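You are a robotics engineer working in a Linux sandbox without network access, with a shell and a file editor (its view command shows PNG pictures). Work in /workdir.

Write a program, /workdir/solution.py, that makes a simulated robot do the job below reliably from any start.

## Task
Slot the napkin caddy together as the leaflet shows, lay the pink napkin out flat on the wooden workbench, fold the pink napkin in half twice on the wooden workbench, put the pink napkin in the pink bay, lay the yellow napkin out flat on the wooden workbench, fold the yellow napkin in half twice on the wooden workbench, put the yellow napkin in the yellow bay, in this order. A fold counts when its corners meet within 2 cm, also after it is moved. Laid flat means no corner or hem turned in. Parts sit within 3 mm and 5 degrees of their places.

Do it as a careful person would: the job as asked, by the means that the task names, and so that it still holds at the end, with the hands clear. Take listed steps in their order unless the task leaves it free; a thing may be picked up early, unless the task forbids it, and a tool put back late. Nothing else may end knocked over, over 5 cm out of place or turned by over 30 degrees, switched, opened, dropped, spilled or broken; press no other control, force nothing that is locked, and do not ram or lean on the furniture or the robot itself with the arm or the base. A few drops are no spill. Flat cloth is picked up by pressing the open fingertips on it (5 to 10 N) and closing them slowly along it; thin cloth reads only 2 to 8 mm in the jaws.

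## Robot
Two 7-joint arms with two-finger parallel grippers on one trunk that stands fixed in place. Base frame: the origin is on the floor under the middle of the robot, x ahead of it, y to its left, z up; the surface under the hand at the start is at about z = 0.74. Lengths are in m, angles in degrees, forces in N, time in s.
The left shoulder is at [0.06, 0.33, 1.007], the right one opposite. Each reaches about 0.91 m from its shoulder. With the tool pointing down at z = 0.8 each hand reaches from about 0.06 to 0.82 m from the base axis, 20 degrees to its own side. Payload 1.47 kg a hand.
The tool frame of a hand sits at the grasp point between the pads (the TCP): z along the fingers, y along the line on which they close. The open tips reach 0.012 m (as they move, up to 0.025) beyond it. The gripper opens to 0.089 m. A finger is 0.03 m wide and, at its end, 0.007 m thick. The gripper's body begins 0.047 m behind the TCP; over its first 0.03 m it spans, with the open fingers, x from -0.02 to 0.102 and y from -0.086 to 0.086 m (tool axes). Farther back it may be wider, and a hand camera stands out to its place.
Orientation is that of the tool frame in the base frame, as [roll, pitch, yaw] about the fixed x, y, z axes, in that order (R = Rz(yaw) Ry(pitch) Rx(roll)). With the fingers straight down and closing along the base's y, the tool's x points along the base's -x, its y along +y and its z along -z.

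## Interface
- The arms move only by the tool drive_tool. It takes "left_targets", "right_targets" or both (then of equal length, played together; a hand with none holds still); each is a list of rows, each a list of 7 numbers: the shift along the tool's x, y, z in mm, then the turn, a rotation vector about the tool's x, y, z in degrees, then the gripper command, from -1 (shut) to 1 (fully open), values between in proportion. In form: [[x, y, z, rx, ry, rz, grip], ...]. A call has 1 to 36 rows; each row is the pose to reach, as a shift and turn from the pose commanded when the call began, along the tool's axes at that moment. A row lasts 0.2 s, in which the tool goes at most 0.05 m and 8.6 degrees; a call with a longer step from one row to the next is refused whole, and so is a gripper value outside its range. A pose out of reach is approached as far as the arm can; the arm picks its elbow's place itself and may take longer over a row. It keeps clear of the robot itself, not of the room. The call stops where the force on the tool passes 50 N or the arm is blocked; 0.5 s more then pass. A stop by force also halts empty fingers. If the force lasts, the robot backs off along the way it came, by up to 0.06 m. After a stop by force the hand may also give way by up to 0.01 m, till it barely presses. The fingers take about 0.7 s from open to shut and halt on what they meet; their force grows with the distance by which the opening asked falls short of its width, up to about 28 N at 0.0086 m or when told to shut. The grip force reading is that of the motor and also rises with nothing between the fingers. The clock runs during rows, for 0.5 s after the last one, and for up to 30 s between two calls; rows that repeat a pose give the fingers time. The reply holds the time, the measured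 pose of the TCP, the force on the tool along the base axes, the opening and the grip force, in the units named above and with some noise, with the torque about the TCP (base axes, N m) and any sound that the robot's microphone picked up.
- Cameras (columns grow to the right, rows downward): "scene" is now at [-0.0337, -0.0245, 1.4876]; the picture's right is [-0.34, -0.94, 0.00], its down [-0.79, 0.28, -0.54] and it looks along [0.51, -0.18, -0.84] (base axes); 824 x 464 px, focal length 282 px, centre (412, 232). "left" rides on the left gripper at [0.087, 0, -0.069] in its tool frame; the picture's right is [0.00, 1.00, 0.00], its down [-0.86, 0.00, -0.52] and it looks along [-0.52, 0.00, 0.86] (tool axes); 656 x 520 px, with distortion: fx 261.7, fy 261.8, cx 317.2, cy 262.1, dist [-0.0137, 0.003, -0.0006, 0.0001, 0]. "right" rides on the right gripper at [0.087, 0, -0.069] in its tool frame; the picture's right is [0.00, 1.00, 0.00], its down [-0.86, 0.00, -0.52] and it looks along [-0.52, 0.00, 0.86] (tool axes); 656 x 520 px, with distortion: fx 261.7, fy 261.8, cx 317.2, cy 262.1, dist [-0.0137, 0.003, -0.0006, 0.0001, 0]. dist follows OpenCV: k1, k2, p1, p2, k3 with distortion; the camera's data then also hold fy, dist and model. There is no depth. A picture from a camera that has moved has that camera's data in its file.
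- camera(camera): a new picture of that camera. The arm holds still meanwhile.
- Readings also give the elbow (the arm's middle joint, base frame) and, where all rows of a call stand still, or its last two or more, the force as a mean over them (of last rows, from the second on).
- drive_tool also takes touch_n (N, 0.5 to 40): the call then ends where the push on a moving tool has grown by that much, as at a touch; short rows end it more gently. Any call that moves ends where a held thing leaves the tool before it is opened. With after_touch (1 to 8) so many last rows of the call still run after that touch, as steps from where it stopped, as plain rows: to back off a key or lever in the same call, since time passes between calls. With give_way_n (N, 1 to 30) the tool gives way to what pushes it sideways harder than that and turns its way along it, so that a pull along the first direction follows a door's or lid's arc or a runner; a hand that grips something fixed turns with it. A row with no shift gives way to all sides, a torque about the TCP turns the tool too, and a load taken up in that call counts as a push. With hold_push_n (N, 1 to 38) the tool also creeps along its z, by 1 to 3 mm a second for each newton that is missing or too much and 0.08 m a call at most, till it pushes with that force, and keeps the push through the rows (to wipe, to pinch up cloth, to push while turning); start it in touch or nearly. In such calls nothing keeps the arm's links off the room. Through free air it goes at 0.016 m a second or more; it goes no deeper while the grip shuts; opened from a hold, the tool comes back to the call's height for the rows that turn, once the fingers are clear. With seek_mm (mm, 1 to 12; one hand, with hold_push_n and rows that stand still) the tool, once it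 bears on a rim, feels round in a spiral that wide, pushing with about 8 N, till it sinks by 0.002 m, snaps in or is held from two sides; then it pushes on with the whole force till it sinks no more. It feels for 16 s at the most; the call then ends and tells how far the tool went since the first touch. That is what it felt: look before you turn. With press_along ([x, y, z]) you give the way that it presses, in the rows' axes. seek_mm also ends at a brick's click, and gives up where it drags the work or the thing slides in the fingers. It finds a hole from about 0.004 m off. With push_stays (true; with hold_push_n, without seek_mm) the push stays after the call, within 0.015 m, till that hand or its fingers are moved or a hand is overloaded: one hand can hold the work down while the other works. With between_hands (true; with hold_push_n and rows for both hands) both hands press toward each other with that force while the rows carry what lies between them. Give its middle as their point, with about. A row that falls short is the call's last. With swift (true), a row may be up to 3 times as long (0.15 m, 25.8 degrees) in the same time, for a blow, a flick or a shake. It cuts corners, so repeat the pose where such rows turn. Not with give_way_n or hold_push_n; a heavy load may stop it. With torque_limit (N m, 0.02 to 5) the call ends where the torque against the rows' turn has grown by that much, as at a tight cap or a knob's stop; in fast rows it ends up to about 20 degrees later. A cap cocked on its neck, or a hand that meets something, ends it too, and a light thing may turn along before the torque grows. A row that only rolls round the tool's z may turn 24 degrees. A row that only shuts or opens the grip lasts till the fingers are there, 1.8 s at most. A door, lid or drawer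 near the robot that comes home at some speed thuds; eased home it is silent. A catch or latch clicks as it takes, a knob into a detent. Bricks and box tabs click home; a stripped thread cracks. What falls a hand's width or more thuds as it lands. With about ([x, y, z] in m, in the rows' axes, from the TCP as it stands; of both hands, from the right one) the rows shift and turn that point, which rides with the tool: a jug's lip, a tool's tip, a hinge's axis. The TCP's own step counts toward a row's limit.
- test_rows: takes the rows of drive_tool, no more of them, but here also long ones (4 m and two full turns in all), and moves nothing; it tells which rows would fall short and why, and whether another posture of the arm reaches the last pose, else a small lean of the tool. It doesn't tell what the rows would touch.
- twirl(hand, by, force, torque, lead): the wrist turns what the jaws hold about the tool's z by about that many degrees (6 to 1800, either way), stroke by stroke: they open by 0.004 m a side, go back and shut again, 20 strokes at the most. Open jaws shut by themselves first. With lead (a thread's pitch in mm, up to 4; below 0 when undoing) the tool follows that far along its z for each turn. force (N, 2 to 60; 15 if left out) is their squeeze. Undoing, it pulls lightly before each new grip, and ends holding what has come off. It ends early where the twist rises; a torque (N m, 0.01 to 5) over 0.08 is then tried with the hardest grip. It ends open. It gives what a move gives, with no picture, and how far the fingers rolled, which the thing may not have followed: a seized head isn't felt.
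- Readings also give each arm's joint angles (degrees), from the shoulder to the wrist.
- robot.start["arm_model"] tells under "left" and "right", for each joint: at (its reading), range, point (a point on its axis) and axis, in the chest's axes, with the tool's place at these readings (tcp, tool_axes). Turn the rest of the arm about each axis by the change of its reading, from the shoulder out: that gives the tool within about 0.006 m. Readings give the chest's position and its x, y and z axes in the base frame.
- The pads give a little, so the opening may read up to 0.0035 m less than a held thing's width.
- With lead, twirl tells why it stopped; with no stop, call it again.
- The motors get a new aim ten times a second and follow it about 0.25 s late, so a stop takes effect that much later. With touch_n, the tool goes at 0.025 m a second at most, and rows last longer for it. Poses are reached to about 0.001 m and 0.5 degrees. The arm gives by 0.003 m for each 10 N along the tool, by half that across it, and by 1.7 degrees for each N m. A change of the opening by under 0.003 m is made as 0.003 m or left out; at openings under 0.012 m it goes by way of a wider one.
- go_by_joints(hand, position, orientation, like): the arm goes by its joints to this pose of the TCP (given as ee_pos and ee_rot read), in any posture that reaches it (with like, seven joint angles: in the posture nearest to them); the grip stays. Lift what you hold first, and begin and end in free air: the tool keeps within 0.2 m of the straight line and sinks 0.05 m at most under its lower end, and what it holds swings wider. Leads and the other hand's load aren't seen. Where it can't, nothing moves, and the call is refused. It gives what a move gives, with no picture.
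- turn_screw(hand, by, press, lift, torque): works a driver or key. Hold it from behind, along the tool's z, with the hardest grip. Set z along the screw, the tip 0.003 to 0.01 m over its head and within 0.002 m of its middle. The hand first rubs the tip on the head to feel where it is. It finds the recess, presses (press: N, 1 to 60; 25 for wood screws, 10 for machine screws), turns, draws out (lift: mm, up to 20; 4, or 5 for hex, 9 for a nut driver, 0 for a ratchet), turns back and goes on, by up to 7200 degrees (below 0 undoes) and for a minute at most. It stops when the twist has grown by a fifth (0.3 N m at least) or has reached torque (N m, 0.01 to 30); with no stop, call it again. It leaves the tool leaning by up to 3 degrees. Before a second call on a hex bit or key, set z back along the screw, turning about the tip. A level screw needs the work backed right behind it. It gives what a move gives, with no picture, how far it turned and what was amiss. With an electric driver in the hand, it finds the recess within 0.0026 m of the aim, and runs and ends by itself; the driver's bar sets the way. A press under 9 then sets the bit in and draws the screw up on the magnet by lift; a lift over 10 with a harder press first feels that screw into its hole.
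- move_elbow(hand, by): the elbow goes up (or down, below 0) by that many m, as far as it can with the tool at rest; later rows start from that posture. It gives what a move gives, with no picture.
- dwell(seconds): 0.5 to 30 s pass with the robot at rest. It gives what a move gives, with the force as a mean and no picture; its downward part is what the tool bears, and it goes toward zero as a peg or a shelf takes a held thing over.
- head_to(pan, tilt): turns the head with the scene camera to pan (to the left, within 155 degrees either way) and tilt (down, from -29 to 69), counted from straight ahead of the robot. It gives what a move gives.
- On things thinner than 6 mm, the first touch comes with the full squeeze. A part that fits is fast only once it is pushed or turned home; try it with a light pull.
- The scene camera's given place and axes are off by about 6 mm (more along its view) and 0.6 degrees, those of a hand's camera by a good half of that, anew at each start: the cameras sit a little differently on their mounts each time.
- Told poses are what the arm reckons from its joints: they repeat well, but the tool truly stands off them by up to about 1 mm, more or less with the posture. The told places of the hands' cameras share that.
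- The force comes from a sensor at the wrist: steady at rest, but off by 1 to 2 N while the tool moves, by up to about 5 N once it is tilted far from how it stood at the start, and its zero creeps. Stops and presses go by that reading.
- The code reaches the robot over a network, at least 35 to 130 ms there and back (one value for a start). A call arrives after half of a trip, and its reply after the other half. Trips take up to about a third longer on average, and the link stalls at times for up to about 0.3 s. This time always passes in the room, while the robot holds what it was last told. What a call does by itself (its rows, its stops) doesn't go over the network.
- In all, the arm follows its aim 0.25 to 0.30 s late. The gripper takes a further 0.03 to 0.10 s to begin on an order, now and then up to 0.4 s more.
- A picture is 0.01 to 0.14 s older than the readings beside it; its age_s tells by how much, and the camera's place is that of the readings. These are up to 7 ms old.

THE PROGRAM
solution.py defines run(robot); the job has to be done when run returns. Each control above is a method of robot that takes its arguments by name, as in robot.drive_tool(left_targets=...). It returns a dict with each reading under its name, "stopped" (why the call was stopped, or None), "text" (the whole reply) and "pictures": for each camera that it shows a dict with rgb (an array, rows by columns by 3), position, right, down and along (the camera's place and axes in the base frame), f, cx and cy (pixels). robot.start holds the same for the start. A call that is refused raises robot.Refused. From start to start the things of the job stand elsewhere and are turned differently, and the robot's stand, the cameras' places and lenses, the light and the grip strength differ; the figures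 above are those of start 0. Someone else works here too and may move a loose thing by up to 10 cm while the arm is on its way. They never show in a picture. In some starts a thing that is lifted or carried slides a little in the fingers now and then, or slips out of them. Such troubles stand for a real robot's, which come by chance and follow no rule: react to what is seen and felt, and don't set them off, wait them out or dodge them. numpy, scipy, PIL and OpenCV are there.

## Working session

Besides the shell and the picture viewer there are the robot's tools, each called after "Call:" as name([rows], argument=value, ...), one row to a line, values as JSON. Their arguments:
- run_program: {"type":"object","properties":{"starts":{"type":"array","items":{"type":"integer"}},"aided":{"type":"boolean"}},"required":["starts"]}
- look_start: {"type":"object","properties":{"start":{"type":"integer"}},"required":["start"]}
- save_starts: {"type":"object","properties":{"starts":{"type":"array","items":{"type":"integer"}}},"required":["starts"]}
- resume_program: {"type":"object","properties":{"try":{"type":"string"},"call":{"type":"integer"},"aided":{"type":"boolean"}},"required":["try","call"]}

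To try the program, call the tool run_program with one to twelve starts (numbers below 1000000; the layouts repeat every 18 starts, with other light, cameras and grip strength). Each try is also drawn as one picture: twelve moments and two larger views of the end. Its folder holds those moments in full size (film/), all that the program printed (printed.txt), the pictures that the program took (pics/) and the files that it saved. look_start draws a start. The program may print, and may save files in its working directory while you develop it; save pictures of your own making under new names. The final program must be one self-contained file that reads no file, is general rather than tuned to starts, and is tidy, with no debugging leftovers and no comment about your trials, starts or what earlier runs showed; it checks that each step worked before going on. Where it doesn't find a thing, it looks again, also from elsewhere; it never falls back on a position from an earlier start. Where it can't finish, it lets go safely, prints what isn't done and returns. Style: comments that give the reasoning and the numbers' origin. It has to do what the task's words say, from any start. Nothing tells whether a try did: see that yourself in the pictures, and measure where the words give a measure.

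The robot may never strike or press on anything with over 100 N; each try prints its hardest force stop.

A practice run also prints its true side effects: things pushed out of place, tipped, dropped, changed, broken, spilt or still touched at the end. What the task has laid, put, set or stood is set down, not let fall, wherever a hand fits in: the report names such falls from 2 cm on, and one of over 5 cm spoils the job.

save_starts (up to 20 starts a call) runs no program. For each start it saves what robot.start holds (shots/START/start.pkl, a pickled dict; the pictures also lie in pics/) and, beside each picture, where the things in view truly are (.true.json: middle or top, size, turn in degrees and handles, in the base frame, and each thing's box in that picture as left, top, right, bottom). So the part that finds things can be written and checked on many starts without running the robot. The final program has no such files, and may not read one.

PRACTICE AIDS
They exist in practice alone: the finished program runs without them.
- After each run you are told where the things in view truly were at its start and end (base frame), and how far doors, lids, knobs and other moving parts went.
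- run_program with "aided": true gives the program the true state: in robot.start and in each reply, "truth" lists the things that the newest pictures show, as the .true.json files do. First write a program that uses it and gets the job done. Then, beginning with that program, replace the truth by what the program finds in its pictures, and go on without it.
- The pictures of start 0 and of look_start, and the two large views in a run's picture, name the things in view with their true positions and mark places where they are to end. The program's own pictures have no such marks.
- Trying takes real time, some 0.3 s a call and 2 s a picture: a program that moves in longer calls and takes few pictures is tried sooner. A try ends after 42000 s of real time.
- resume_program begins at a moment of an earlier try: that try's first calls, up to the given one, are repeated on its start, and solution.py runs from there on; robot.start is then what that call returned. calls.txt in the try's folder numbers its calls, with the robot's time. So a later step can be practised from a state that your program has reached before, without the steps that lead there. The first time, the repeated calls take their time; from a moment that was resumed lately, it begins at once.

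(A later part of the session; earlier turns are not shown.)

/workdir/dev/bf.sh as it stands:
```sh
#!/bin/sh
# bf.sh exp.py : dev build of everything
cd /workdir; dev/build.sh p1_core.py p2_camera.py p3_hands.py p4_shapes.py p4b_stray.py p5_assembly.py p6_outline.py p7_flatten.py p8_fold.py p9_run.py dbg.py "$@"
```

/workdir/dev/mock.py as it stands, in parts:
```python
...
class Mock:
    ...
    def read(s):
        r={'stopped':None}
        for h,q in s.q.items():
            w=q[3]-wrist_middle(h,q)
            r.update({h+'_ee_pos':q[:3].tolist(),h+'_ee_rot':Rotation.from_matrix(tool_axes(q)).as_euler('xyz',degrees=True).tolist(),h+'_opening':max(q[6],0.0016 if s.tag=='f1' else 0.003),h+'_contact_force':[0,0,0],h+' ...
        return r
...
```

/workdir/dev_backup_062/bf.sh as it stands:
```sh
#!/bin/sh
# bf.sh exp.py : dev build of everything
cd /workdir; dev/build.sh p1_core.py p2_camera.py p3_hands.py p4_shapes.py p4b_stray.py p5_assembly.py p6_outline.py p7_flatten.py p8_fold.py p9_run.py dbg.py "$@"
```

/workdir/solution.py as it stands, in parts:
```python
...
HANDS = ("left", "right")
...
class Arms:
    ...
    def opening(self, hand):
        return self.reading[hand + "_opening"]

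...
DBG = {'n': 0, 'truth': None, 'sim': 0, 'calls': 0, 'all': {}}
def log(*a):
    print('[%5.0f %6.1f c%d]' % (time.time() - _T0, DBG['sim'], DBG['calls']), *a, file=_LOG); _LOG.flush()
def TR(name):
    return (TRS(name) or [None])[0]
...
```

```bash
cd /workdir; sed -n 260,500p dev/p7_flatten.py
```

```text
        if outline.top.sample(outline.mask, finger).mean() > 0.7:
            break
    return place, normal


def hands_apart(poses):
    """True if neither the grippers with their cameras nor a gripper and the other arm come too close."""
    share = np.linspace(0, 1, 12)[:, None]
    body = {h: q[:2] - 0.087 * share * direction(q[3]) for h, q in poses.items()}
    arm = {h: SHOULDER[h] + share * (q[:2] - SHOULDER[h]) for h, q in poses.items()}
    return all(cKDTree(body[h]).query(body[other(h)])[0].min() > 0.1 and cKDTree(arm[h]).query(poses[other(h)][:2])[0] > 0.125
               for h in HANDS)


def lane(space, width):
    """The y along which two hands lay a napkin. The left one has no room to spare toward its shoulder."""
    return space.y - max(width - 0.22, 0) / 2


class Pair:
    """A way for both hands to take two places of the outline and to bring them abreast."""

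    def __init__(self, ends, flips):
        self.turn, self.width = wrap(heading(ends[0][0] - ends[1][0]) - 90), np.linalg.norm(ends[0][0] - ends[1][0])
        self.spots = {h: (*end, wound(h, end[0], heading(end[1]) + flip)) for h, end, flip in zip(HANDS, ends, flips)}
        self.yaws = {h: spot[2] - self.turn - wrap(spot[2] - self.turn - 90, 180) for h, spot in self.spots.items()}
        self.turns_over = (ends[0][1] + ends[1][1]) @ direction(self.turn) < 0
        cameras_inward = (wrap(self.yaws["left"]) > 0) + (wrap(self.yaws["right"]) < 0)
        self.cost = abs(self.turn) / 300 + 0.1 * cameras_inward

    def possible(self, worker, space):
        y = lane(space, self.width)
        stages = [{h: pose(place, PRESSED_Z, yaw, 0, 0, 0) for h, (place, _, yaw) in self.spots.items()},
                  abreast(np.array([space.near - 0.03, y]), 0.93, self.width, self.yaws),
                  abreast(np.array([space.release, y]), 0.79, self.width, self.yaws)]
        return abs(self.turn) < 125 and all(hands_apart(s) and all(workable(worker, h, s[h]) for h in HANDS) for s in stages)


def likely_hems(outline):
    """Stretches of the outline as (first index, last index, score): 2.6 for a whole hem between two corners."""
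    corners = outline.corners()
    for a, b in itertools.permutations(corners, 2):
        length = np.linalg.norm(a["tip"] - b["tip"])
        yield a["index"], b["index"], corner_score(a, 1) + corner_score(b, 0) + 0.6 * np.exp(-((length - 0.245) / 0.02) ** 2)
    for corner in corners:          # the hem's other corner may be hidden
        yield corner["index"], corner["index"] + 225, corner_score(corner, 1)
        yield corner["index"] - 225, corner["index"], corner_score(corner, 0)


def best_pair(worker, outline, space, inset, stale, worn, chance):
    """The stretch of outline that is most like a hem: its score and the Pair that takes it. A pinch leaves a
    ridge, and turning the napkin over makes that a lip by which the hem can be folded; so a whole hem is
    rather laid that way. So is a doubled napkin, that its open side may get its turn. If the last lay is
    stale, the same edge is not laid the same way again. If the near hem is worn, it would give no lip."""
    options = []
    for first, last, score in likely_hems(outline):
        length = np.linalg.norm(outline.run(first, first + 1) - outline.run(last, last + 1))
        way_round = 0.001 * ((last - first) % len(outline.points))
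        ends = spot_beside(outline, first, 1, inset), spot_beside(outline, last, -1, inset)
        if not 0.15 < length < 0.32 or way_round > 1.3 * length or not all(space.on_bench(p + 0.006 * n, 0.003) for p, n in ends):
            continue
        score -= way_round / length - 1
        luck = chance()
        for order, flips in itertools.product((ends, ends[::-1]), itertools.product((90, -90), repeat=2)):
            pair = Pair(order, flips)
            in_line = abs(pair.turn) < 45
            if not (stale and in_line and not pair.turns_over) and pair.possible(worker, space):
                liking = pair.turns_over * (0.9 if score > 2.1 else 0.6 if inset else -0.5)
                # A hem that is nearly in place is taken as it lies: turned, it would bring old creases to the sides.
                cost = pair.cost + (1.5 * in_line if worn else (score > 2.1) * abs(pair.turn) / 200)
                options.append((score + liking - cost + luck, len(options), score, pair))
    return max(options)[2:] if options else (0, None)


def lay_by_pair(worker, colour, space, outline, pair):
    """Hangs the napkin between both hands in front of the bench and draws it in over the edge, which
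    sweeps the lower hem out. Lowered onto the bench instead, that hem would roll under.
    Returns whether both hands kept their hold."""
    def follow(stages, **options):
        worker.move({h: [stage[h] for stage in stages] for h in HANDS}, **options)

    log('TWO', 'FLIP' if pair.turns_over else 'STRAIGHT', pair.spots, pair.yaws, pair.turn)
    if pinch(worker, pair.spots):
        left, right = (worker.aim[h][:2] for h in HANDS)
        width, yaws, turn = np.linalg.norm(left - right) - 0.004, pair.yaws, pair.turn
        over = np.array([space.near + 0.1, lane(space, width)])
        follow([abreast(((left + right) / 2 + outline.middle) / 2, 0.88, width, yaws, turn)]
               + [abreast(outline.middle + t * (over - outline.middle), 1.05, width, yaws, turn * (1 - t))
                  for t in np.linspace(0, 1, int(abs(turn) / 15) + 2)], step=0.045)
        # Taut at 2 N, then 5 mm of slack.
        follow([abreast(over, 1.05, max(width, 0.26), yaws)], step=0.004, touch_n=2)
        width = worker.at("left")[1] - worker.at("right")[1] - 0.005
        log('WIDTH', width, [worker.opening(h) for h in HANDS])
        front = space.near - 0.03 if holding(worker, HANDS) else space.near + 0.03
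        path = ((front, 1.05), (front, 1.05), (front, 0.93), (space.near + 0.03, 0.86), (space.near + 0.12, 0.80), (space.release, 0.79))
        follow([abreast(np.array([x, lane(space, width)]), z, width, yaws) for x, z in path], step=0.03)
        worker.last_seen[colour] = space.middle
    held = holding(worker, HANDS)
    let_go(worker, HANDS)
    return held


def iron(worker, place, out):
    """Strokes the hem at a place outward: one fingertip holds the cloth 44 mm inside it, and the other,
    which bears less, pushes over what stands up."""
    inner = place - 0.044 * out
    # Reaching across gets the arms in each other's way, but close to its shoulder the left one folds up tight and may stick.
    tight = np.linalg.norm(place - SHOULDER["left"]) < 0.2 and place[1] < 0.22
    for hand in HANDS[::-1] if tight else HANDS if place[1] < 0.27 else ["left"]:
        yaws = sorted((wound(hand, inner, heading(out) + side) for side in (90, -90)), key=lambda y: abs(y - worker.aim[hand][3]))
        for yaw in yaws:
            start = tip_pose(inner, 0.78, yaw, 0, lean_toward(out, yaw, 1.5))
            stroke = [pose(start[:2] + gap / 2 * out, BENCH + 0.003 + tip_reach(gap), *start[3:6], gap)
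                      for gap in (0, 0, 0, *np.linspace(0.013, 0.06, 6))]
            if workable(worker, hand, stroke[0]) and workable(worker, hand, stroke[-1]):
                worker.park(other(hand))
                worker.travel({hand: start})
                push = worker.push([hand], 4)
                worker.go(hand, stroke[0], step=0.02)
                worker.go(hand, *stroke[1:], hold_push_n=push)
                worker.go(hand, pose(z=TRAVEL_Z))
                log('IRON', hand, place, out)
                return
    log('NOIRON', place, out)


def strokes(square, again):
    """Where to iron, as (place on the cloth, way outward). At first both ways at each corner, where the jaws
    have left creases; if that was not enough, wherever the napkin is still short."""
    axes = square.ahead, square.left
    if again:
        lines = [(axis, aside) for axis in (0, 1) for aside in (-0.11, -0.055, 0, 0.055, 0.11) if square.span(axis, aside) < NAPKIN - 0.006]
    else:
        lines = itertools.product((0, 1), (-0.11, 0.11))
    return [(square.middle + aside * axes[1 - axis], way * axes[axis]) for axis, aside in lines for way in (-1, 1)]


def square_up(worker, colour, space, square, by):
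    """Slides an open napkin away from the robot by a length and turns it square. Returns its new outline."""
    start = pose(square.middle, 0, wound("left", square.middle, square.yaw, 180), 0, 0, FULL_GAP)
    slide(worker, "left", start, square.middle + [by, 0], -square.yaw)
    log('NOTE squared', round(by, 3))
    return see_napkin(worker, colour, space)


def lies_open(outline):
    """True if no more than a hem or a corner is turned in."""
    return Rectangle(outline, 0).fits(NAPKIN, 0.03, 0.01, 0.03)


def lies_flat(outline):
    """A hem or corner that is turned in takes a whole lip's width, 12 mm, off the outline."""
    return Rectangle(outline, 0).fits(NAPKIN, 0.008, 0.006, 0.008)


def smooth_out(worker, colour, space, outline):
    """Irons a napkin that lies open, twice if need be. Returns its new outline."""
    for again in (False, True):
        square = Rectangle(outline, 0)
        # The fingers need 0.033 beyond the far hem's crease, and both hands work best square to the robot.
        crowded = square.middle[0] + square.size[0] / 2 - again * LIP + 0.033 - min(space.end, space.other_napkin)
        if crowded > 0.004 or abs(square.yaw) > 8:
            outline = square_up(worker, colour, space, square, -max(crowded, 0))
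            square = Rectangle(outline, 0)
        for start, out in strokes(square, again):
            iron(worker, outline.leaves(start, out), out)
        outline = see_napkin(worker, colour, space)
        if lies_flat(outline) or not lies_open(outline):
            break
    return outline


def lip_heights(worker, colour, space, outline):
    """How high the far and the near hem of an open napkin stand, each at its left and right corner.
    What is raised shifts against the bench as the camera moves along a side."""
    square = Rectangle(outline, 0)
    heights = np.zeros((2, 2))
    for column, side in enumerate((1, -1)):
        beside = side * square.left
        views = [worker.look("left", square.middle + NAPKIN / 2 * beside + side * along * square.ahead, 0.17, square.yaw + 90, 22)
                 for along in (-0.042, 0.042)]
        outlines = [napkin_in(worker, view, colour, space, square.middle, 0.18) for view in views]
        lenses = np.array([view.frame.origin for view in views])
        for row, end in enumerate((1, -1) if all(outlines) else ()):
            diagonal = end * square.ahead + beside
            reach = np.array([(o.points @ diagonal).max() for o in outlines])
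            slope = (reach - lenses[:, :2] @ diagonal) / (lenses[:, 2] - CLOTH_Z)
            heights[row, column] = (reach[1] - reach[0]) / (slope[1] - slope[0])
    return heights


def lay_flat(worker, colour, later, space, doubled, dice):
    """Lays the napkin out again and again, each time by the best corners that show, till it is a full
    square. Returns its Rectangle; the far hem is then left with a low lip that points outward."""
    laid, by_corner, stuck, area = None, False, int(doubled), 0
    for attempt in range(30):
        if worker.reading["time_s"] > PATIENCE:
            break
        outline = see_alone(worker, colour, later, space)
        # A corner that lacks its lip curls in the first fold two times in three, so that is the last resort.
        fussy = attempt < 12
        far, near = lip_heights(worker, colour, space, outline) if fussy and lies_open(outline) else np.zeros((2, 2))
        if laid and laid.turns_over and not stuck and lies_open(outline) and (far.min() > SOUND_LIP or not fussy):
            outline = smooth_out(worker, colour, space, outline)
            far, near = lip_heights(worker, colour, space, outline) if fussy and lies_open(outline) else np.zeros((2, 2))
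            square = Rectangle(outline, 0)
            # A far corner that is tucked under hardly dents the outline, but shortens its hem by 7 mm or more.
            lost = NAPKIN - np.linalg.norm(square.tips[0] - square.tips[1])
            if lies_flat(outline) and (far.min() > SOUND_LIP and lost < 0.007 if fussy else lost < 0.011):
                return square
        # Turning over swaps the hems, and the corners that stood with those that lay flat. That gives two lips
        # at once if both near corners lie flat, and in a second go if both far ones stand. Else a side is taken, once.
        worn = near.max() > SOUND_LIP > far.min() and not (laid and abs(laid.turn) > 60)
        # A finger has to stand between the near hem and the bench's edge.
        if outline.area > 0.9 * NAPKIN ** 2 and outline.points[:, 0].min() < space.near + 0.011:
            square = Rectangle(outline, 0)
            outline = square_up(worker, colour, space, square, space.near + 0.018 - square.middle[0] - square.points[:, 0].min())
        # A napkin that stays small is doubled along the edge taken. A pinch inside the edge gets the top layer alone.
        before, area = area, outline.area / NAPKIN ** 2
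        gained = area > before + 0.05
        stuck = 0 if area > 0.7 or by_corner or (laid and gained) else stuck + bool(laid)
        inset = 0.015 * bool(stuck)

        def chance():               # grows, so that a grip that keeps failing is not chosen for ever
            return dice.normal(0, min(0.04 + 0.015 * attempt, 0.3))
        score, pair = best_pair(worker, outline, space, inset, area > 0.9 or (laid and not gained), worn, chance)
        log('PAIR', score, stuck, 'worn' * bool(worn))
        by_corner = pair is None or stuck > 2 or score < (0.3 if by_corner else 2.0 if area < 0.42 else 0.9)
        if by_corner:
            lay_by_corner(worker, colour, space, outline, inset, chance)
        laid = pair if not by_corner and lay_by_pair(worker, colour, space, outline, pair) else None
    raise Failed("the " + colour + " napkin could not be laid flat")
```

```bash
cd /workdir; cat > dev/exp63.py <<'EOF'
DBG['limit']=3000
_lip=lip_heights
def lip_heights(worker,colour,space,outline):
    c=np.array(TR(colour+' napkin')['own_corners']); n=DBG['n']
    far=np.argsort(-c[:,0]); o=sorted(far[:2],key=lambda i:-c[i,1])+sorted(far[2:],key=lambda i:-c[i,1])
    true=c[o,2].reshape(2,2)-0.741
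    try: m=_lip(worker,colour,space,outline)
    except (Failed, worker.robot.Refused): raise
    except Exception as e: m=true; log('NOTE lipcrash',repr(e))
    log('LIPS',colour,n,(1000*true).round().astype(int).ravel().tolist(),(1000*m).round().astype(int).ravel().tolist())
    return m
_nib=napkin_in_bay
def napkin_in_bay(worker,colour,height):
    if colour=='yellow' and DBG['sim']<1900 and not DBG.get('forced'): DBG['forcing']=True; log('NOTE forcing take-out')
    return _nib(worker,colour,height)
_cs=corner_shade
def corner_shade(outline,folded,toward):
    v=_cs(outline,folded,toward)
    if DBG.get('forcing'): log('NOTE true shade',round(1000*v)); return 1.0
    return v
_sd=set_down
def set_down(worker,colour,space):
    if DBG.get('forcing'): DBG['forcing']=False; DBG['forced']=True
    log('NOTE set down',[(worker.gap[h],worker.opening(h)) for h in HANDS])
    return _sd(worker,colour,space)
EOF
dev/bf.sh exp63.py; python3 -c "import ast;ast.parse(open('solution.py').read())"; cat dev/mock.py | head -80; cat dev/sum.py
```

```text
exec(open('/workdir/dev/lib.py').read())
if os.path.exists('/workdir/dev/p9_run.py'): exec(open('/workdir/dev/p9_run.py').read())
LOGS=[]; log=lambda *a:LOGS.append(a)
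class Refused(Exception): pass
class Mock:
    Refused=Refused
    def __init__(s):
        s.q={'left':pose((0.3,0.4),1.0,180,0,0,0.089),'right':pose((0.3,-0.4),1.0,-180,0,0,0.089)}; s.tag=''; s.start=s.read(); s.worst={}
    def read(s):
        r={'stopped':None}
        for h,q in s.q.items():
            w=q[3]-wrist_middle(h,q)
            r.update({h+'_ee_pos':q[:3].tolist(),h+'_ee_rot':Rotation.from_matrix(tool_axes(q)).as_euler('xyz',degrees=True).tolist(),h+'_opening':max(q[6],0.0016 if s.tag=='f1' else 0.003),h+'_contact_force':[0,0,0],h+'_joint angles':[0]*6+[w if h=='left' else -w]})
        return r
    def note(s,h,q):
        for k,v in (('reach',reach_left(h,q)),('room',room_left(h,q)),('wrist',168-abs(q[3]-wrist_middle(h,q)))):
            if v<s.worst.get((s.tag,h,k),(0,))[0]: s.worst[s.tag,h,k]=(round(v,3),q.round(3))
    def drive_tool(s,**k):
        for h in HANDS:
            rows=k.get(h+'_targets')
            if rows is None: continue
            assert 1<=len(rows)<=36
            q0=s.q[h].copy(); A=tool_axes(q0); P,Rp=q0[:3],A; q=q0
            for r in rows:
                p=q0[:3]+A@np.array(r[:3])/1000; R=A@Rotation.from_rotvec(r[3:6],degrees=True).as_matrix()
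                assert np.linalg.norm(p-P)<=0.0501 and np.degrees(Rotation.from_matrix(Rp.T@R).magnitude())<=8.6,(r,s.tag)
                P,Rp=p,R; y,pi,ro=Rotation.from_matrix(R@FINGERS_DOWN).as_euler('ZYX',degrees=True)
                q=pose(p,p[2],q[3]+wrap(y-q[3]),pi,-ro,(r[6]+1)/2*FULL_GAP); s.note(h,q)
            s.q[h]=q
        return s.read()
    def go_by_joints(s,hand,position,orientation,like):
        y,pi,ro=Rotation.from_matrix(Rotation.from_euler('xyz',orientation,degrees=True).as_matrix()@FINGERS_DOWN).as_euler('ZYX',degrees=True)
        near=wrist_middle(hand,position)+(like[6] if hand=='left' else -like[6])
        s.q[hand]=pose(position,position[2],near+wrap(y-near),pi,-ro,s.q[hand][6]); s.note(hand,s.q[hand]); return s.read()
    def dwell(s,seconds): return s.read()
class Rc:
    def __init__(s,m,size,yaw=0): s.middle=np.array(m,float); s.size=np.array(size,float); s.yaw=yaw; s.ahead=direction(yaw); s.left=direction(yaw+90); s.top=None; s.tips=np.array([[1,1],[1,-1],[-1,1],[-1,-1]])*s.size/2
    def fits(s,*a): return True
    def end_spans(s,a): return np.array([0.127]*2)
if __name__=='x':
  import json
  RealRect=Rectangle
  for n in range(18):
    T=json.load(open(glob.glob(f'shots/{n}/**/*scene*.true.json',recursive=True)[0])); T=T if isinstance(T,list) else T.get('things',T); c=[t for t in T if t['name']=='napkin caddy'][0]
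    r=Mock(); w=Worker(r); w.view=lambda cam:type("V",(),{"frame":w.tool("left")}); napkin_in=lambda *a:None; cyaw=[v for k,v in c.items() if 'turn' in k or 'yaw' in k][0]+90; w.caddy=Frame.level(c['centre'][:2],BASE_Z,cyaw)
    sp=Space(X0[n],X0[n]+0.3,w.caddy.xy[1]+0.37,LEFT[n],cKDTree([[9,9]])); size=[[HALF,NAPKIN]]
    def see_napkin(worker,colour,space,height=0.4):
        xy=worker.last_seen[colour]; worker.look('left',xy,height,wound('left',xy,180)); return Rc(xy,size[0])
    napkin_in_bay=lambda w,c,h:Rc(bay_of(w.caddy,c)[0],[HALF]*2); Rectangle=lambda o,y:o; bench_edge=lambda *a:None; base_in=lambda *a:None; corner_shade=lambda *a:0; crimp=lambda c:30
    for col in ('pink','yellow'):
        w.last_seen[col]=sp.middle; sq=Rc(sp.middle,[NAPKIN]*2); size[0]=[HALF,NAPKIN]
        r.tag='iron'; n0=len(LOGS); [iron(w,st+o*(HALF*1.41 if abs(o[0]*o[1])>0.1 else HALF),o) for st,o in strokes(sq,False)]; ok=[l[1][0] for l in LOGS[n0:] if l[0]=='IRON']
        r.tag='f1'; w.last_seen[col]=sp.middle-[0.064,0]; st=first_fold(w,col,sp,sq,True)
        r.tag='f2'; sq=second_fold(w,col,sp,st,True); size[0]=[HALF,HALF]; sq.size=np.array([HALF,HALF])
        r.tag='bay'+col; put_in_bay(w,col,sp,sq,True); r.tag="lip"; lip_heights(w,col,sp,Rc(sp.middle,[NAPKIN]*2))
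    print(n,round(cyaw),''.join(ok),[l[1].round(2) for l in LOGS if l[0]=='NOIRON'],{k:v[0] for k,v in r.worst.items()}); LOGS.clear()
import sys,re
# sum.py runs... : one compact line per run
for r in sys.argv[1:]:
    out=[]; pic=''
    for l in open(r+'/log.txt'):
        m=re.match(r'\[[^\]]*c(\d+)\] (.*)',l)
        if not m: continue
        c,t=m.groups(); w=t.split()
        if not w: continue
        if w[0]=='pic': pic=str(int(w[1][1:]))
        elif w[0]=='STATE':
            if w[1]=='seen': out.append('\n  v%s c%s %s'%(pic,c,w[5]))
            elif w[1]!='peek':
                d=re.search(r' d (\[[^\]]*\])',t).group(1); out.append('**%s %s'%(w[1],d.replace(' ','')))
        elif w[0]=='RECT':
            a=re.findall(r'-?[\d.]+',t[4:]); a=[float(x) for x in a]
            if a[3]>110 and a[4]>110 and max(a[5:9])<31: out.append('R(y%.0f %.0fx%.0f g%s b%.0f d%.0f)'%(a[2],a[3],a[4],'/'.join('%.0f'%g for g in a[5:9]),a[9],a[10]))
        elif w[0]=='PAIR': out.append('%.1f'%float(w[1]))
        elif w[0]=='TWO': out.append(w[1][:4]+'%+.0f'%float(w[-1]))
        elif w[0]=='ONE': out.append('ONE')
        elif w[0] in('PINCH','LIP','OVER','FACE','WIDTH'):
            a=re.findall(r'\d\.\d+',t); out.append(w[0][0].lower()+','.join('%.0f'%(float(x)*(1000 if float(x)>0.1 else 10000)) for x in a))
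        elif w[0]=='SPACE': a=re.findall(r'-?\d\.\d+',t); out.append('SPACE '+' '.join('%.3f'%float(x) for x in a[:4]))
        elif w[0] in('IRON','DRAG','SPOILT','FAILED','BAY','NOTE'): out.append(t[:60] if w[0] in('SPOILT','FAILED','NOTE') else w[0])
        elif w[0]=='EDGE': out.append('over%.0f'%(1000*float(w[-1])))
        elif w[0]=='CAL': out.append('CAL%.1f'%float(w[-1]))
        if re.search(r'50 N|blocked|short',t): out.append('!!c%s %s'%(c,t[-70:]))
    print('==',r,' '.join(out).replace('\n ',' |'))
```

Call:
run_program(starts=[168,169,170,171,172,173,174,175,176,177,178,179], aided=true)

```text
start 168: the program ran to its end; ended at 3031 s after 1683 calls; force stops 0; side effects: none; picture: runs/063_start168/film.png
truly, at the start (base frame, m): caddy side middle [0.48, -0.504, 0.762], turned -81.0 degrees; caddy side middle [0.472, -0.454, 0.762], turned 99.0 degrees; caddy end board middle [0.598, -0.053, 0.776], turned -76.0 degrees; caddy end board middle [0.656, -0.038, 0.776], turned -76.0 degrees; caddy divider middle [0.714, -0.023, 0.796], turned -76.0 degrees; pink napkin middle [0.404, 0.313, 0.758], its own corners [[0.383, 0.335, 0.741], [0.336, 0.262, 0.744], [0.456, 0.229, 0.741], [0.469, 0.423, 0.738]], 35% lying open; wooden workbench top [0.648, -0.36, 0.74], turned -90.0 degrees; pink bay top [0.389, -0.29, 0.748], turned -90.0 degrees; yellow napkin middle [0.631, 0.215, 0.756], its own corners [[0.659, 0.316, 0.742], [0.635, 0.251, 0.741], [0.581, 0.11, 0.741], [0.583, 0.24, 0.744]], 26% lying open; yellow bay top [0.556, -0.29, 0.748], turned -90.0 degrees; napkin caddy middle [0.473, -0.29, 0.756], turned -90.0 degrees; narrow tray middle [0.476, -0.479, 0.747], turned -81.0 degrees; board tray middle [0.656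, -0.038, 0.751], turned -76.0 degrees
truly, at the end (base frame, m): caddy side middle [0.474, -0.377, 0.764], turned -90.0 degrees; caddy side middle [0.474, -0.203, 0.764], turned 90.0 degrees; caddy end board middle [0.307, -0.291, 0.778], turned -90.0 degrees; caddy end board middle [0.641, -0.29, 0.778], turned -90.0 degrees; caddy divider middle [0.474, -0.29, 0.798], turned -90.0 degrees; pink napkin middle [0.394, -0.296, 0.751], its own corners [[0.453, -0.357, 0.749], [0.46, -0.347, 0.749], [0.454, -0.352, 0.753], [0.457, -0.357, 0.752]], 27% lying open; wooden workbench top [0.648, -0.36, 0.74], turned -90.0 degrees; pink bay top [0.39, -0.29, 0.748], turned -90.0 degrees; yellow napkin middle [0.328, 0.055, 0.742], its own corners [[0.263, 0.181, 0.746], [0.269, -0.07, 0.746], [0.274, -0.074, 0.747], [0.265, 0.18, 0.741]], 51% lying open; yellow bay top [0.557, -0.29, 0.748], turned -90.0 degrees; narrow tray middle [0.476, -0.479, 0.747], turned -81.0 degrees; napkin caddy middle [0.474, -0.29, 0.756], turned -90.0 degrees
Not done: lay out, fold and put away the yellow napkin (dev time limit).

start 169: the program ran to its end; ended at 3044 s after 1629 calls; force stops 0; side effects: none; picture: runs/063_start169/film.png
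truly, at the start (base frame, m): caddy side middle [0.512, -0.466, 0.762], turned -80.0 degrees; caddy side middle [0.504, -0.417, 0.762], turned 100.0 degrees; caddy end board middle [0.614, 0.0, 0.776], turned -82.0 degrees; caddy end board middle [0.673, 0.009, 0.776], turned -82.0 degrees; caddy divider middle [0.733, 0.018, 0.796], turned -82.0 degrees; pink napkin middle [0.356, 0.361, 0.758], its own corners [[0.328, 0.359, 0.741], [0.326, 0.279, 0.742], [0.413, 0.398, 0.74], [0.335, 0.44, 0.741]], 26% lying open; wooden workbench top [0.648, -0.31, 0.74], turned -90.0 degrees; pink bay top [0.389, -0.24, 0.748], turned -90.0 degrees; yellow napkin middle [0.626, 0.293, 0.754], its own corners [[0.63, 0.404, 0.741], [0.603, 0.331, 0.741], [0.621, 0.192, 0.741], [0.606, 0.198, 0.757]], 28% lying open; yellow bay top [0.556, -0.24, 0.748], turned -90.0 degrees; napkin caddy middle [0.473, -0.24, 0.756], turned -90.0 degrees; narrow tray middle [0.508, -0.442, 0.747], turned -80.0 degrees; board tray middle [0.673, 0.009, 0.751], turned -82.0 degrees
truly, at the end (base frame, m): caddy side middle [0.474, -0.327, 0.764], turned -90.0 degrees; caddy side middle [0.474, -0.153, 0.764], turned 90.0 degrees; caddy end board middle [0.307, -0.241, 0.778], turned -90.0 degrees; caddy end board middle [0.641, -0.24, 0.778], turned -90.0 degrees; caddy divider middle [0.474, -0.24, 0.798], turned -90.0 degrees; pink napkin middle [0.391, 0.119, 0.742], its own corners [[0.268, 0.011, 0.751], [0.5, -0.009, 0.751], [0.501, 0.247, 0.751], [0.264, 0.245, 0.741]], 93% lying open; wooden workbench top [0.648, -0.31, 0.74], turned -90.0 degrees; pink bay top [0.39, -0.24, 0.748], turned -90.0 degrees; yellow napkin middle [0.626, 0.293, 0.754], its own corners [[0.63, 0.404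, 0.741], [0.603, 0.331, 0.741], [0.621, 0.192, 0.741], [0.606, 0.198, 0.757]], 28% lying open; yellow bay top [0.557, -0.24, 0.748], turned -90.0 degrees; narrow tray middle [0.508, -0.442, 0.747], turned -80.0 degrees
Not done: lay out, fold and put away the pink napkin; lay out, fold and put away the yellow napkin (dev time limit).

start 170: the program ran to its end; ended at 3014 s after 1714 calls; force stops 0; side effects: none; picture: runs/063_start170/film.png
truly, at the start (base frame, m): caddy side middle [0.443, -0.466, 0.762], turned -78.0 degrees; caddy side middle [0.433, -0.417, 0.762], turned 102.0 degrees; caddy end board middle [0.518, 0.023, 0.776], turned -87.0 degrees; caddy end board middle [0.578, 0.026, 0.776], turned -87.0 degrees; caddy divider middle [0.638, 0.029, 0.796], turned -87.0 degrees; pink napkin middle [0.339, 0.346, 0.754], its own corners [[0.312, 0.355, 0.741], [0.309, 0.287, 0.741], [0.407, 0.301, 0.741], [0.34, 0.477, 0.731]], 35% lying open; wooden workbench top [0.598, -0.31, 0.74], turned -90.0 degrees; pink bay top [0.315, -0.21, 0.748], turned -95.0 degrees; yellow napkin middle [0.577, 0.254, 0.753], its own corners [[0.659, 0.335, 0.749], [0.598, 0.313, 0.741], [0.474, 0.14, 0.742], [0.606, 0.238, 0.751]], 26% lying open; yellow bay top [0.481, -0.224, 0.748], turned -95.0 degrees; napkin caddy middle [0.398, -0.217, 0.756], turned -95.0 degrees; narrow tray middle [0.438, -0.442, 0.747], turned -78.0 degrees; board tray middle [0.578, 0.026, 0.751], turned -87.0 degrees
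truly, at the end (base frame, m): caddy side middle [0.391, -0.304, 0.764], turned -95.0 degrees; caddy side middle [0.406, -0.13, 0.764], turned 85.0 degrees; caddy end board middle [0.232, -0.204, 0.778], turned -95.0 degrees; caddy end board middle [0.565, -0.231, 0.778], turned -95.0 degrees; caddy divider middle [0.398, -0.216, 0.798], turned -95.0 degrees; pink napkin middle [0.315, -0.214, 0.752], its own corners [[0.373, -0.278, 0.749], [0.375, -0.273, 0.749], [0.368, -0.279, 0.762], [0.364, -0.278, 0.75]], 26% lying open; pink bay top [0.315, -0.21, 0.748], turned -95.0 degrees; yellow napkin middle [0.341, 0.129, 0.742], its own corners [[0.212, 0.003, 0.744], [0.215, 0.255, 0.741], [0.465, 0.255, 0.752], [0.458, 0.008, 0.753]], 97% lying open; yellow bay top [0.481, -0.224, 0.748], turned -95.0 degrees; narrow tray middle [0.438, -0.443, 0.747], turned -78.0 degrees; napkin caddy middle [0.398, -0.217, 0.756], turned -95.0 degrees
Not done: lay out, fold and put away the yellow napkin (dev time limit).

start 171: the program ran to its end; ended at 2758 s after 1533 calls; force stops 0; side effects: none; picture: runs/063_start171/film.png
truly, at the start (base frame, m): caddy side middle [0.468, -0.451, 0.762], turned -93.0 degrees; caddy side middle [0.471, -0.401, 0.762], turned 87.0 degrees; caddy end board middle [0.564, -0.002, 0.776], turned -86.0 degrees; caddy end board middle [0.623, 0.002, 0.776], turned -86.0 degrees; caddy divider middle [0.683, 0.005, 0.796], turned -86.0 degrees; pink napkin middle [0.346, 0.275, 0.758], its own corners [[0.335, 0.306, 0.741], [0.301, 0.245, 0.743], [0.395, 0.231, 0.741], [0.406, 0.343, 0.741]], 25% lying open; wooden workbench top [0.598, -0.31, 0.74], turned -90.0 degrees; pink bay top [0.471, -0.232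, 0.748], turned -88.0 degrees; yellow napkin middle [0.566, 0.237, 0.751], its own corners [[0.641, 0.334, 0.742], [0.584, 0.298, 0.741], [0.451, 0.143, 0.741], [0.645, 0.198, 0.742]], 34% lying open; yellow bay top [0.637, -0.224, 0.748], turned -88.0 degrees; napkin caddy middle [0.554, -0.228, 0.756], turned -88.0 degrees; narrow tray middle [0.469, -0.426, 0.747], turned -93.0 degrees; board tray middle [0.623, 0.002, 0.751], turned -86.0 degrees
truly, at the end (base frame, m): caddy side middle [0.56, -0.315, 0.764], turned -87.0 degrees; caddy side middle [0.552, -0.141, 0.764], turned 93.0 degrees; caddy end board middle [0.389, -0.237, 0.778], turned -87.0 degrees; caddy end board middle [0.723, -0.219, 0.778], turned -87.0 degrees; caddy divider middle [0.556, -0.228, 0.798], turned -87.0 degrees; pink napkin middle [0.474, -0.236, 0.752], its own corners [[0.543, -0.282, 0.75], [0.541, -0.29, 0.749], [0.536, -0.291, 0.758], [0.537, -0.289, 0.759]], 26% lying open; pink bay top [0.472, -0.232, 0.748], turned -87.0 degrees; yellow napkin middle [0.636, -0.223, 0.752], its own corners [[0.572, -0.165, 0.752], [0.571, -0.173, 0.749], [0.577, -0.166, 0.762], [0.572, -0.167, 0.76]], 26% lying open; narrow tray middle [0.469, -0.427, 0.747], turned -93.0 degrees

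start 172: the program ran to its end; ended at 3009 s after 1604 calls; force stops 0; side effects: none; picture: runs/063_start172/film.png
truly, at the start (base frame, m): caddy side middle [0.426, -0.446, 0.762], turned -88.0 degrees; caddy side middle [0.425, -0.396, 0.762], turned 92.0 degrees; caddy end board middle [0.55, 0.02, 0.776], turned -109.0 degrees; caddy end board middle [0.607, 0.0, 0.776], turned -109.0 degrees; caddy divider middle [0.663, -0.02, 0.796], turned -109.0 degrees; pink napkin middle [0.345, 0.291, 0.758], its own corners [[0.329, 0.295, 0.741], [0.32, 0.224, 0.741], [0.42, 0.267, 0.74], [0.342, 0.423, 0.741]], 35% lying open; wooden workbench top [0.598, -0.31, 0.74], turned -90.0 degrees; pink bay top [0.339, -0.24, 0.748], turned -90.0 degrees; yellow napkin middle [0.61, 0.263, 0.756], its own corners [[0.662, 0.373, 0.759], [0.615, 0.306, 0.741], [0.519, 0.169, 0.741], [0.662, 0.263, 0.754]], 25% lying open; yellow bay top [0.506, -0.24, 0.748], turned -90.0 degrees; napkin caddy middle [0.423, -0.24, 0.756], turned -90.0 degrees; narrow tray middle [0.426, -0.421, 0.747], turned -88.0 degrees; board tray middle [0.607, 0.0, 0.751], turned -109.0 degrees
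truly, at the end (base frame, m): caddy side middle [0.424, -0.326, 0.764], turned -90.0 degrees; caddy side middle [0.424, -0.153, 0.764], turned 90.0 degrees; caddy end board middle [0.257, -0.241, 0.778], turned -90.0 degrees; caddy end board middle [0.591, -0.238, 0.778], turned -90.0 degrees; caddy divider middle [0.423, -0.239, 0.798], turned -90.0 degrees; pink napkin middle [0.344, -0.242, 0.751], its own corners [[0.401, -0.305, 0.754], [0.407, -0.302, 0.75], [0.406, -0.3, 0.749], [0.393, -0.301, 0.764]], 27% lying open; wooden workbench top [0.598, -0.31, 0.74], turned -90.0 degrees; pink bay top [0.34, -0.24, 0.748], turned -90.0 degrees; yellow napkin middle [0.61, 0.263, 0.756], its own corners [[0.662, 0.373, 0.759], [0.615, 0.306, 0.741], [0.519, 0.169, 0.741], [0.662, 0.263, 0.754]], 25% lying open; yellow bay top [0.507, -0.239, 0.748], turned -90.0 degrees; narrow tray middle [0.426, -0.422, 0.747], turned -88.0 degrees; napkin caddy middle [0.423, -0.24, 0.756], turned -90.0 degrees
Not done: lay out, fold and put away the yellow napkin (dev time limit).

start 173: the program ran to its end; ended at 2005 s after 1084 calls; force stops 2, the hardest at 50 N; side effects: none; picture: runs/063_start173/film.png
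truly, at the start (base frame, m): caddy side middle [0.468, -0.49, 0.762], turned -90.0 degrees; caddy side middle [0.468, -0.44, 0.762], turned 90.0 degrees; caddy end board middle [0.571, -0.029, 0.776], turned -89.0 degrees; caddy end board middle [0.631, -0.028, 0.776], turned -89.0 degrees; caddy divider middle [0.691, -0.028, 0.796], turned -89.0 degrees; pink napkin middle [0.283, 0.268, 0.763], its own corners [[0.307, 0.266, 0.751], [0.271, 0.194, 0.745], [0.341, 0.222, 0.741], [0.336, 0.329, 0.741]], 21% lying open; wooden workbench top [0.598, -0.36, 0.74], turned -90.0 degrees; pink bay top [0.482, -0.282, 0.748], turned 93.0 degrees; yellow napkin middle [0.485, 0.229, 0.752], its own corners [[0.556, 0.327, 0.752], [0.521, 0.268, 0.741], [0.389, 0.121, 0.741], [0.485, 0.282, 0.756]], 30% lying open; yellow bay top [0.316, -0.29, 0.748], turned 93.0 degrees; board tray middle [0.631, -0.028, 0.751], turned -89.0 degrees; napkin caddy middle [0.399, -0.286, 0.756], turned 93.0 degrees; leaflet middle [0.875, -0.117, 0.873], turned -90.0 degrees; narrow tray middle [0.468, -0.465, 0.747], turned -90.0 degrees
truly, at the end (base frame, m): caddy side middle [0.404, -0.373, 0.764], turned -87.0 degrees; caddy side middle [0.395, -0.199, 0.764], turned 93.0 degrees; caddy end board middle [0.566, -0.277, 0.778], turned -87.0 degrees; caddy end board middle [0.233, -0.296, 0.778], turned -87.0 degrees; caddy divider middle [0.399, -0.285, 0.798], turned -87.0 degrees; pink napkin middle [0.479, -0.281, 0.751], its own corners [[0.416, -0.225, 0.757], [0.419, -0.227, 0.761], [0.412, -0.226, 0.749], [0.413, -0.226, 0.751]], 26% lying open; pink bay top [0.483, -0.282, 0.748], turned 93.0 degrees; yellow napkin middle [0.357, 0.086, 0.742], its own corners [[0.472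, -0.05, 0.746], [0.462, 0.183, 0.749], [0.245, 0.218, 0.748], [0.224, -0.018, 0.741]], 92% lying open; yellow bay top [0.316, -0.29, 0.748], turned 93.0 degrees; narrow tray middle [0.468, -0.466, 0.747], turned -90.0 degrees; napkin caddy middle [0.399, -0.286, 0.756], turned 93.0 degrees
Not done: lay out, fold and put away the yellow napkin (the yellow napkin could not be laid flat).

start 174: the program ran to its end; ended at 3039 s after 1700 calls; force stops 0; side effects: none; picture: runs/063_start174/film.png
truly, at the start (base frame, m): caddy side middle [0.412, -0.651, 0.762], turned -91.0 degrees; caddy side middle [0.414, -0.601, 0.762], turned 89.0 degrees; caddy end board middle [0.543, -0.17, 0.776], turned -90.0 degrees; caddy end board middle [0.603, -0.17, 0.776], turned -90.0 degrees; caddy divider middle [0.663, -0.17, 0.796], turned -90.0 degrees; pink napkin middle [0.377, 0.083, 0.758], its own corners [[0.348, 0.072, 0.741], [0.3, 0.033, 0.742], [0.385, 0.015, 0.741], [0.453, 0.19, 0.742]], 31% lying open; wooden workbench top [0.598, -0.51, 0.74], turned -90.0 degrees; pink bay top [0.366, -0.399, 0.748], turned -102.0 degrees; yellow napkin middle [0.571, 0.121, 0.756], its own corners [[0.608, 0.228, 0.753], [0.58, 0.17, 0.741], [0.482, 0.016, 0.741], [0.56, 0.151, 0.777]], 22% lying open; yellow bay top [0.53, -0.433, 0.748], turned -102.0 degrees; napkin caddy middle [0.448, -0.416, 0.756], turned -102.0 degrees; board tray middle [0.603, -0.17, 0.751], turned -90.0 degrees; narrow tray middle [0.413, -0.626, 0.747], turned -91.0 degrees; leaflet middle [0.813, -0.243, 0.873], turned -89.0 degrees
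truly, at the end (base frame, m): caddy side middle [0.431, -0.504, 0.764], turned -101.0 degrees; caddy side middle [0.466, -0.333, 0.764], turned 79.0 degrees; caddy end board middle [0.612, -0.45, 0.778], turned -101.0 degrees; caddy end board middle [0.285, -0.385, 0.778], turned -101.0 degrees; caddy divider middle [0.448, -0.418, 0.798], turned -101.0 degrees; pink napkin middle [0.362, -0.419, 0.752], its own corners [[0.416, -0.489, 0.749], [0.405, -0.492, 0.751], [0.406, -0.492, 0.757], [0.402, -0.49, 0.756]], 27% lying open; wooden workbench top [0.598, -0.51, 0.74], turned -90.0 degrees; pink bay top [0.366, -0.402, 0.748], turned -101.0 degrees; yellow napkin middle [0.276, -0.075, 0.742], its own corners [[0.214, -0.202, 0.746], [0.214, 0.05, 0.741], [0.212, 0.052, 0.744], [0.223, -0.192, 0.751]], 51% lying open; narrow tray middle [0.413, -0.626, 0.747], turned -91.0 degrees; napkin caddy middle [0.448, -0.419, 0.756], turned -101.0 degrees
Not done: lay out, fold and put away the yellow napkin (dev time limit).

start 175: the program ran to its end; ended at 2372 s after 1315 calls; force stops 0; side effects: none; picture: runs/063_start175/film.png
truly, at the start (base frame, m): caddy side middle [0.496, -0.418, 0.762], turned -95.0 degrees; caddy side middle [0.5, -0.368, 0.762], turned 85.0 degrees; caddy end board middle [0.596, 0.027, 0.776], turned -78.0 degrees; caddy end board middle [0.654, 0.04, 0.776], turned -78.0 degrees; caddy divider middle [0.713, 0.053, 0.796], turned -78.0 degrees; pink napkin middle [0.358, 0.398, 0.757], its own corners [[0.322, 0.418, 0.741], [0.324, 0.327, 0.744], [0.426, 0.416, 0.741], [0.366, 0.498, 0.741]], 27% lying open; wooden workbench top [0.648, -0.26, 0.74], turned -90.0 degrees; pink bay top [0.39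, -0.19, 0.748], turned -90.0 degrees; yellow napkin middle [0.614, 0.36, 0.761], its own corners [[0.634, 0.47, 0.753], [0.628, 0.394, 0.741], [0.556, 0.257, 0.741], [0.614, 0.412, 0.778]], 23% lying open; yellow bay top [0.557, -0.19, 0.748], turned -90.0 degrees; napkin caddy middle [0.473, -0.19, 0.756], turned -90.0 degrees; narrow tray middle [0.498, -0.393, 0.747], turned -95.0 degrees; board tray middle [0.654, 0.04, 0.751], turned -78.0 degrees
truly, at the end (base frame, m): caddy side middle [0.474, -0.277, 0.764], turned -90.0 degrees; caddy side middle [0.474, -0.103, 0.764], turned 90.0 degrees; caddy end board middle [0.308, -0.191, 0.778], turned -90.0 degrees; caddy end board middle [0.641, -0.191, 0.778], turned -90.0 degrees; caddy divider middle [0.474, -0.191, 0.798], turned -90.0 degrees; pink napkin middle [0.394, -0.193, 0.752], its own corners [[0.456, -0.256, 0.749], [0.462, -0.247, 0.749], [0.445, -0.251, 0.769], [0.449, -0.256, 0.756]], 27% lying open; wooden workbench top [0.648, -0.26, 0.74], turned -90.0 degrees; pink bay top [0.391, -0.19, 0.748], turned -90.0 degrees; yellow napkin middle [0.557, -0.18, 0.752], its own corners [[0.49, -0.125, 0.751], [0.495, -0.128, 0.759], [0.494, -0.122, 0.752], [0.492, -0.125, 0.752]], 26% lying open; yellow bay top [0.558, -0.19, 0.748], turned -90.0 degrees; narrow tray middle [0.498, -0.393, 0.747], turned -95.0 degrees

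start 176: the program ran to its end; ended at 1856 s after 994 calls; force stops 0; side effects: none; picture: runs/063_start176/film.png
truly, at the start (base frame, m): caddy side middle [0.517, -0.445, 0.762], turned -89.0 degrees; caddy side middle [0.517, -0.395, 0.762], turned 91.0 degrees; caddy end board middle [0.648, 0.022, 0.776], turned -103.0 degrees; caddy end board middle [0.706, 0.008, 0.776], turned -103.0 degrees; caddy divider middle [0.765, -0.005, 0.796], turned -103.0 degrees; pink napkin middle [0.451, 0.324, 0.758], its own corners [[0.44, 0.317, 0.744], [0.382, 0.256, 0.751], [0.488, 0.257, 0.741], [0.531, 0.432, 0.741]], 36% lying open; wooden workbench top [0.698, -0.31, 0.74], turned -90.0 degrees; pink bay top [0.439, -0.24, 0.748], turned -90.0 degrees; yellow napkin middle [0.725, 0.288, 0.755], its own corners [[0.774, 0.382, 0.755], [0.74, 0.326, 0.741], [0.639, 0.191, 0.741], [0.768, 0.342, 0.785]], 25% lying open; yellow bay top [0.606, -0.24, 0.748], turned -90.0 degrees; napkin caddy middle [0.523, -0.24, 0.756], turned -90.0 degrees; narrow tray middle [0.517, -0.42, 0.747], turned -89.0 degrees; board tray middle [0.706, 0.008, 0.751], turned -103.0 degrees
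truly, at the end (base frame, m): caddy side middle [0.523, -0.327, 0.764], turned -90.0 degrees; caddy side middle [0.523, -0.153, 0.764], turned 90.0 degrees; caddy end board middle [0.357, -0.241, 0.778], turned -90.0 degrees; caddy end board middle [0.691, -0.241, 0.778], turned -90.0 degrees; caddy divider middle [0.523, -0.241, 0.798], turned -90.0 degrees; pink napkin middle [0.446, -0.242, 0.752], its own corners [[0.498, -0.306, 0.762], [0.505, -0.301, 0.762], [0.508, -0.302, 0.75], [0.51, -0.3, 0.749]], 26% lying open; wooden workbench top [0.698, -0.31, 0.74], turned -90.0 degrees; pink bay top [0.44, -0.24, 0.748], turned -90.0 degrees; yellow napkin middle [0.604, -0.235, 0.752], its own corners [[0.543, -0.179, 0.751], [0.541, -0.175, 0.75], [0.539, -0.18, 0.749], [0.538, -0.183, 0.749]], 26% lying open; narrow tray middle [0.517, -0.422, 0.747], turned -89.0 degrees

start 177: the program ran to its end; ended at 3018 s after 1577 calls; force stops 1, the hardest at 50 N; side effects: none; picture: runs/063_start177/film.png
truly, at the start (base frame, m): caddy side middle [0.482, -0.497, 0.762], turned -90.0 degrees; caddy side middle [0.482, -0.447, 0.762], turned 90.0 degrees; caddy end board middle [0.57, -0.039, 0.776], turned -90.0 degrees; caddy end board middle [0.63, -0.039, 0.776], turned -90.0 degrees; caddy divider middle [0.69, -0.039, 0.796], turned -90.0 degrees; pink napkin middle [0.375, 0.245, 0.764], its own corners [[0.355, 0.245, 0.741], [0.325, 0.181, 0.743], [0.38, 0.2, 0.741], [0.388, 0.342, 0.741]], 19% lying open; wooden workbench top [0.648, -0.36, 0.74], turned -90.0 degrees; pink bay top [0.389, -0.29, 0.748], turned -90.0 degrees; yellow napkin middle [0.615, 0.284, 0.76], its own corners [[0.643, 0.381, 0.741], [0.617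, 0.324, 0.741], [0.561, 0.173, 0.741], [0.643, 0.338, 0.776]], 21% lying open; yellow bay top [0.556, -0.29, 0.748], turned -90.0 degrees; napkin caddy middle [0.473, -0.29, 0.756], turned -90.0 degrees; board tray middle [0.63, -0.039, 0.751], turned -90.0 degrees; narrow tray middle [0.482, -0.472, 0.747], turned -90.0 degrees
truly, at the end (base frame, m): caddy side middle [0.475, -0.377, 0.764], turned -90.0 degrees; caddy side middle [0.475, -0.204, 0.764], turned 90.0 degrees; caddy end board middle [0.308, -0.292, 0.778], turned -90.0 degrees; caddy end board middle [0.642, -0.29, 0.778], turned -90.0 degrees; caddy divider middle [0.474, -0.29, 0.798], turned -90.0 degrees; pink napkin middle [0.392, -0.293, 0.752], its own corners [[0.458, -0.35, 0.753], [0.447, -0.357, 0.754], [0.453, -0.354, 0.755], [0.449, -0.349, 0.762]], 27% lying open; wooden workbench top [0.648, -0.36, 0.74], turned -90.0 degrees; pink bay top [0.391, -0.29, 0.748], turned -90.0 degrees; yellow napkin middle [0.4, 0.197, 0.742], its own corners [[0.5, 0.333, 0.752], [0.264, 0.309, 0.741], [0.285, 0.059, 0.747], [0.526, 0.1, 0.742]], 95% lying open; yellow bay top [0.558, -0.29, 0.748], turned -90.0 degrees; narrow tray middle [0.482, -0.473, 0.747], turned -89.0 degrees; napkin caddy middle [0.474, -0.29, 0.756], turned -90.0 degrees
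Not done: lay out, fold and put away the yellow napkin (dev time limit).

start 178: the program ran to its end; ended at 2686 s after 1501 calls; force stops 0; side effects: none; picture: runs/063_start178/film.png
truly, at the start (base frame, m): caddy side middle [0.464, -0.469, 0.762], turned -84.0 degrees; caddy side middle [0.459, -0.419, 0.762], turned 96.0 degrees; caddy end board middle [0.541, -0.022, 0.776], turned -80.0 degrees; caddy end board middle [0.6, -0.012, 0.776], turned -80.0 degrees; caddy divider middle [0.659, -0.001, 0.796], turned -80.0 degrees; pink napkin middle [0.344, 0.329, 0.76], its own corners [[0.316, 0.347, 0.741], [0.279, 0.285, 0.742], [0.377, 0.278, 0.74], [0.373, 0.424, 0.741]], 28% lying open; wooden workbench top [0.598, -0.31, 0.74], turned -90.0 degrees; pink bay top [0.339, -0.24, 0.748], turned -90.0 degrees; yellow napkin middle [0.544, 0.315, 0.753], its own corners [[0.552, 0.43, 0.769], [0.538, 0.368, 0.741], [0.48, 0.197, 0.755], [0.605, 0.344, 0.741]], 30% lying open; yellow bay top [0.506, -0.24, 0.748], turned -90.0 degrees; napkin caddy middle [0.423, -0.24, 0.756], turned -90.0 degrees; narrow tray middle [0.462, -0.444, 0.747], turned -84.0 degrees; board tray middle [0.6, -0.012, 0.751], turned -80.0 degrees; leaflet middle [0.85, -0.114, 0.873], turned -94.0 degrees
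truly, at the end (base frame, m): caddy side middle [0.424, -0.328, 0.764], turned -90.0 degrees; caddy side middle [0.423, -0.153, 0.764], turned 90.0 degrees; caddy end board middle [0.257, -0.242, 0.778], turned -90.0 degrees; caddy end board middle [0.59, -0.241, 0.778], turned -90.0 degrees; caddy divider middle [0.424, -0.239, 0.798], turned -90.0 degrees; pink napkin middle [0.34, -0.243, 0.752], its own corners [[0.397, -0.305, 0.752], [0.407, -0.298, 0.749], [0.399, -0.304, 0.75], [0.396, -0.305, 0.751]], 26% lying open; wooden workbench top [0.598, -0.31, 0.74], turned -90.0 degrees; pink bay top [0.34, -0.241, 0.748], turned -90.0 degrees; yellow napkin middle [0.501, -0.241, 0.752], its own corners [[0.445, -0.179, 0.752], [0.44, -0.186, 0.748], [0.443, -0.18, 0.762], [0.44, -0.18, 0.756]], 25% lying open; yellow bay top [0.507, -0.24, 0.748], turned -90.0 degrees; narrow tray middle [0.462, -0.444, 0.747], turned -84.0 degrees; napkin caddy middle [0.423, -0.24, 0.756], turned -90.0 degrees

start 179: the program ran to its end; ended at 3024 s after 1687 calls; force stops 0; side effects: none; picture: runs/063_start179/film.png
truly, at the start (base frame, m): caddy side middle [0.419, -0.454, 0.762], turned -86.0 degrees; caddy side middle [0.415, -0.404, 0.762], turned 94.0 degrees; caddy end board middle [0.547, 0.009, 0.776], turned -90.0 degrees; caddy end board middle [0.607, 0.009, 0.776], turned -90.0 degrees; caddy divider middle [0.667, 0.009, 0.796], turned -90.0 degrees; pink napkin middle [0.35, 0.296, 0.756], its own corners [[0.349, 0.317, 0.741], [0.338, 0.249, 0.741], [0.425, 0.206, 0.742], [0.384, 0.396, 0.741]], 29% lying open; wooden workbench top [0.598, -0.31, 0.74], turned -90.0 degrees; pink bay top [0.339, -0.24, 0.748], turned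 -90.0 degrees; yellow napkin middle [0.605, 0.267, 0.752], its own corners [[0.632, 0.382, 0.758], [0.611, 0.313, 0.741], [0.525, 0.181, 0.769], [0.682, 0.284, 0.741]], 30% lying open; yellow bay top [0.506, -0.24, 0.748], turned -90.0 degrees; napkin caddy middle [0.423, -0.24, 0.756], turned -90.0 degrees; board tray middle [0.607, 0.009, 0.751], turned -90.0 degrees; narrow tray middle [0.417, -0.429, 0.747], turned -86.0 degrees
truly, at the end (base frame, m): caddy side middle [0.424, -0.327, 0.764], turned -90.0 degrees; caddy side middle [0.424, -0.153, 0.764], turned 90.0 degrees; caddy end board middle [0.257, -0.242, 0.778], turned -90.0 degrees; caddy end board middle [0.59, -0.24, 0.778], turned -90.0 degrees; caddy divider middle [0.424, -0.241, 0.798], turned -90.0 degrees; pink napkin middle [0.346, -0.248, 0.752], its own corners [[0.416, -0.302, 0.752], [0.408, -0.308, 0.749], [0.406, -0.31, 0.752], [0.402, -0.302, 0.758]], 27% lying open; wooden workbench top [0.598, -0.31, 0.74], turned -90.0 degrees; pink bay top [0.34, -0.24, 0.748], turned -90.0 degrees; yellow napkin middle [0.345, 0.12, 0.742], its own corners [[0.217, 0.0, 0.746], [0.224, 0.245, 0.741], [0.475, 0.245, 0.741], [0.465, 0.0, 0.753]], 97% lying open; yellow bay top [0.507, -0.24, 0.748], turned -90.0 degrees; narrow tray middle [0.417, -0.428, 0.747], turned -86.0 degrees; napkin caddy middle [0.424, -0.24, 0.756], turned -90.0 degrees
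Not done: lay out, fold and put away the yellow napkin (dev time limit).
```

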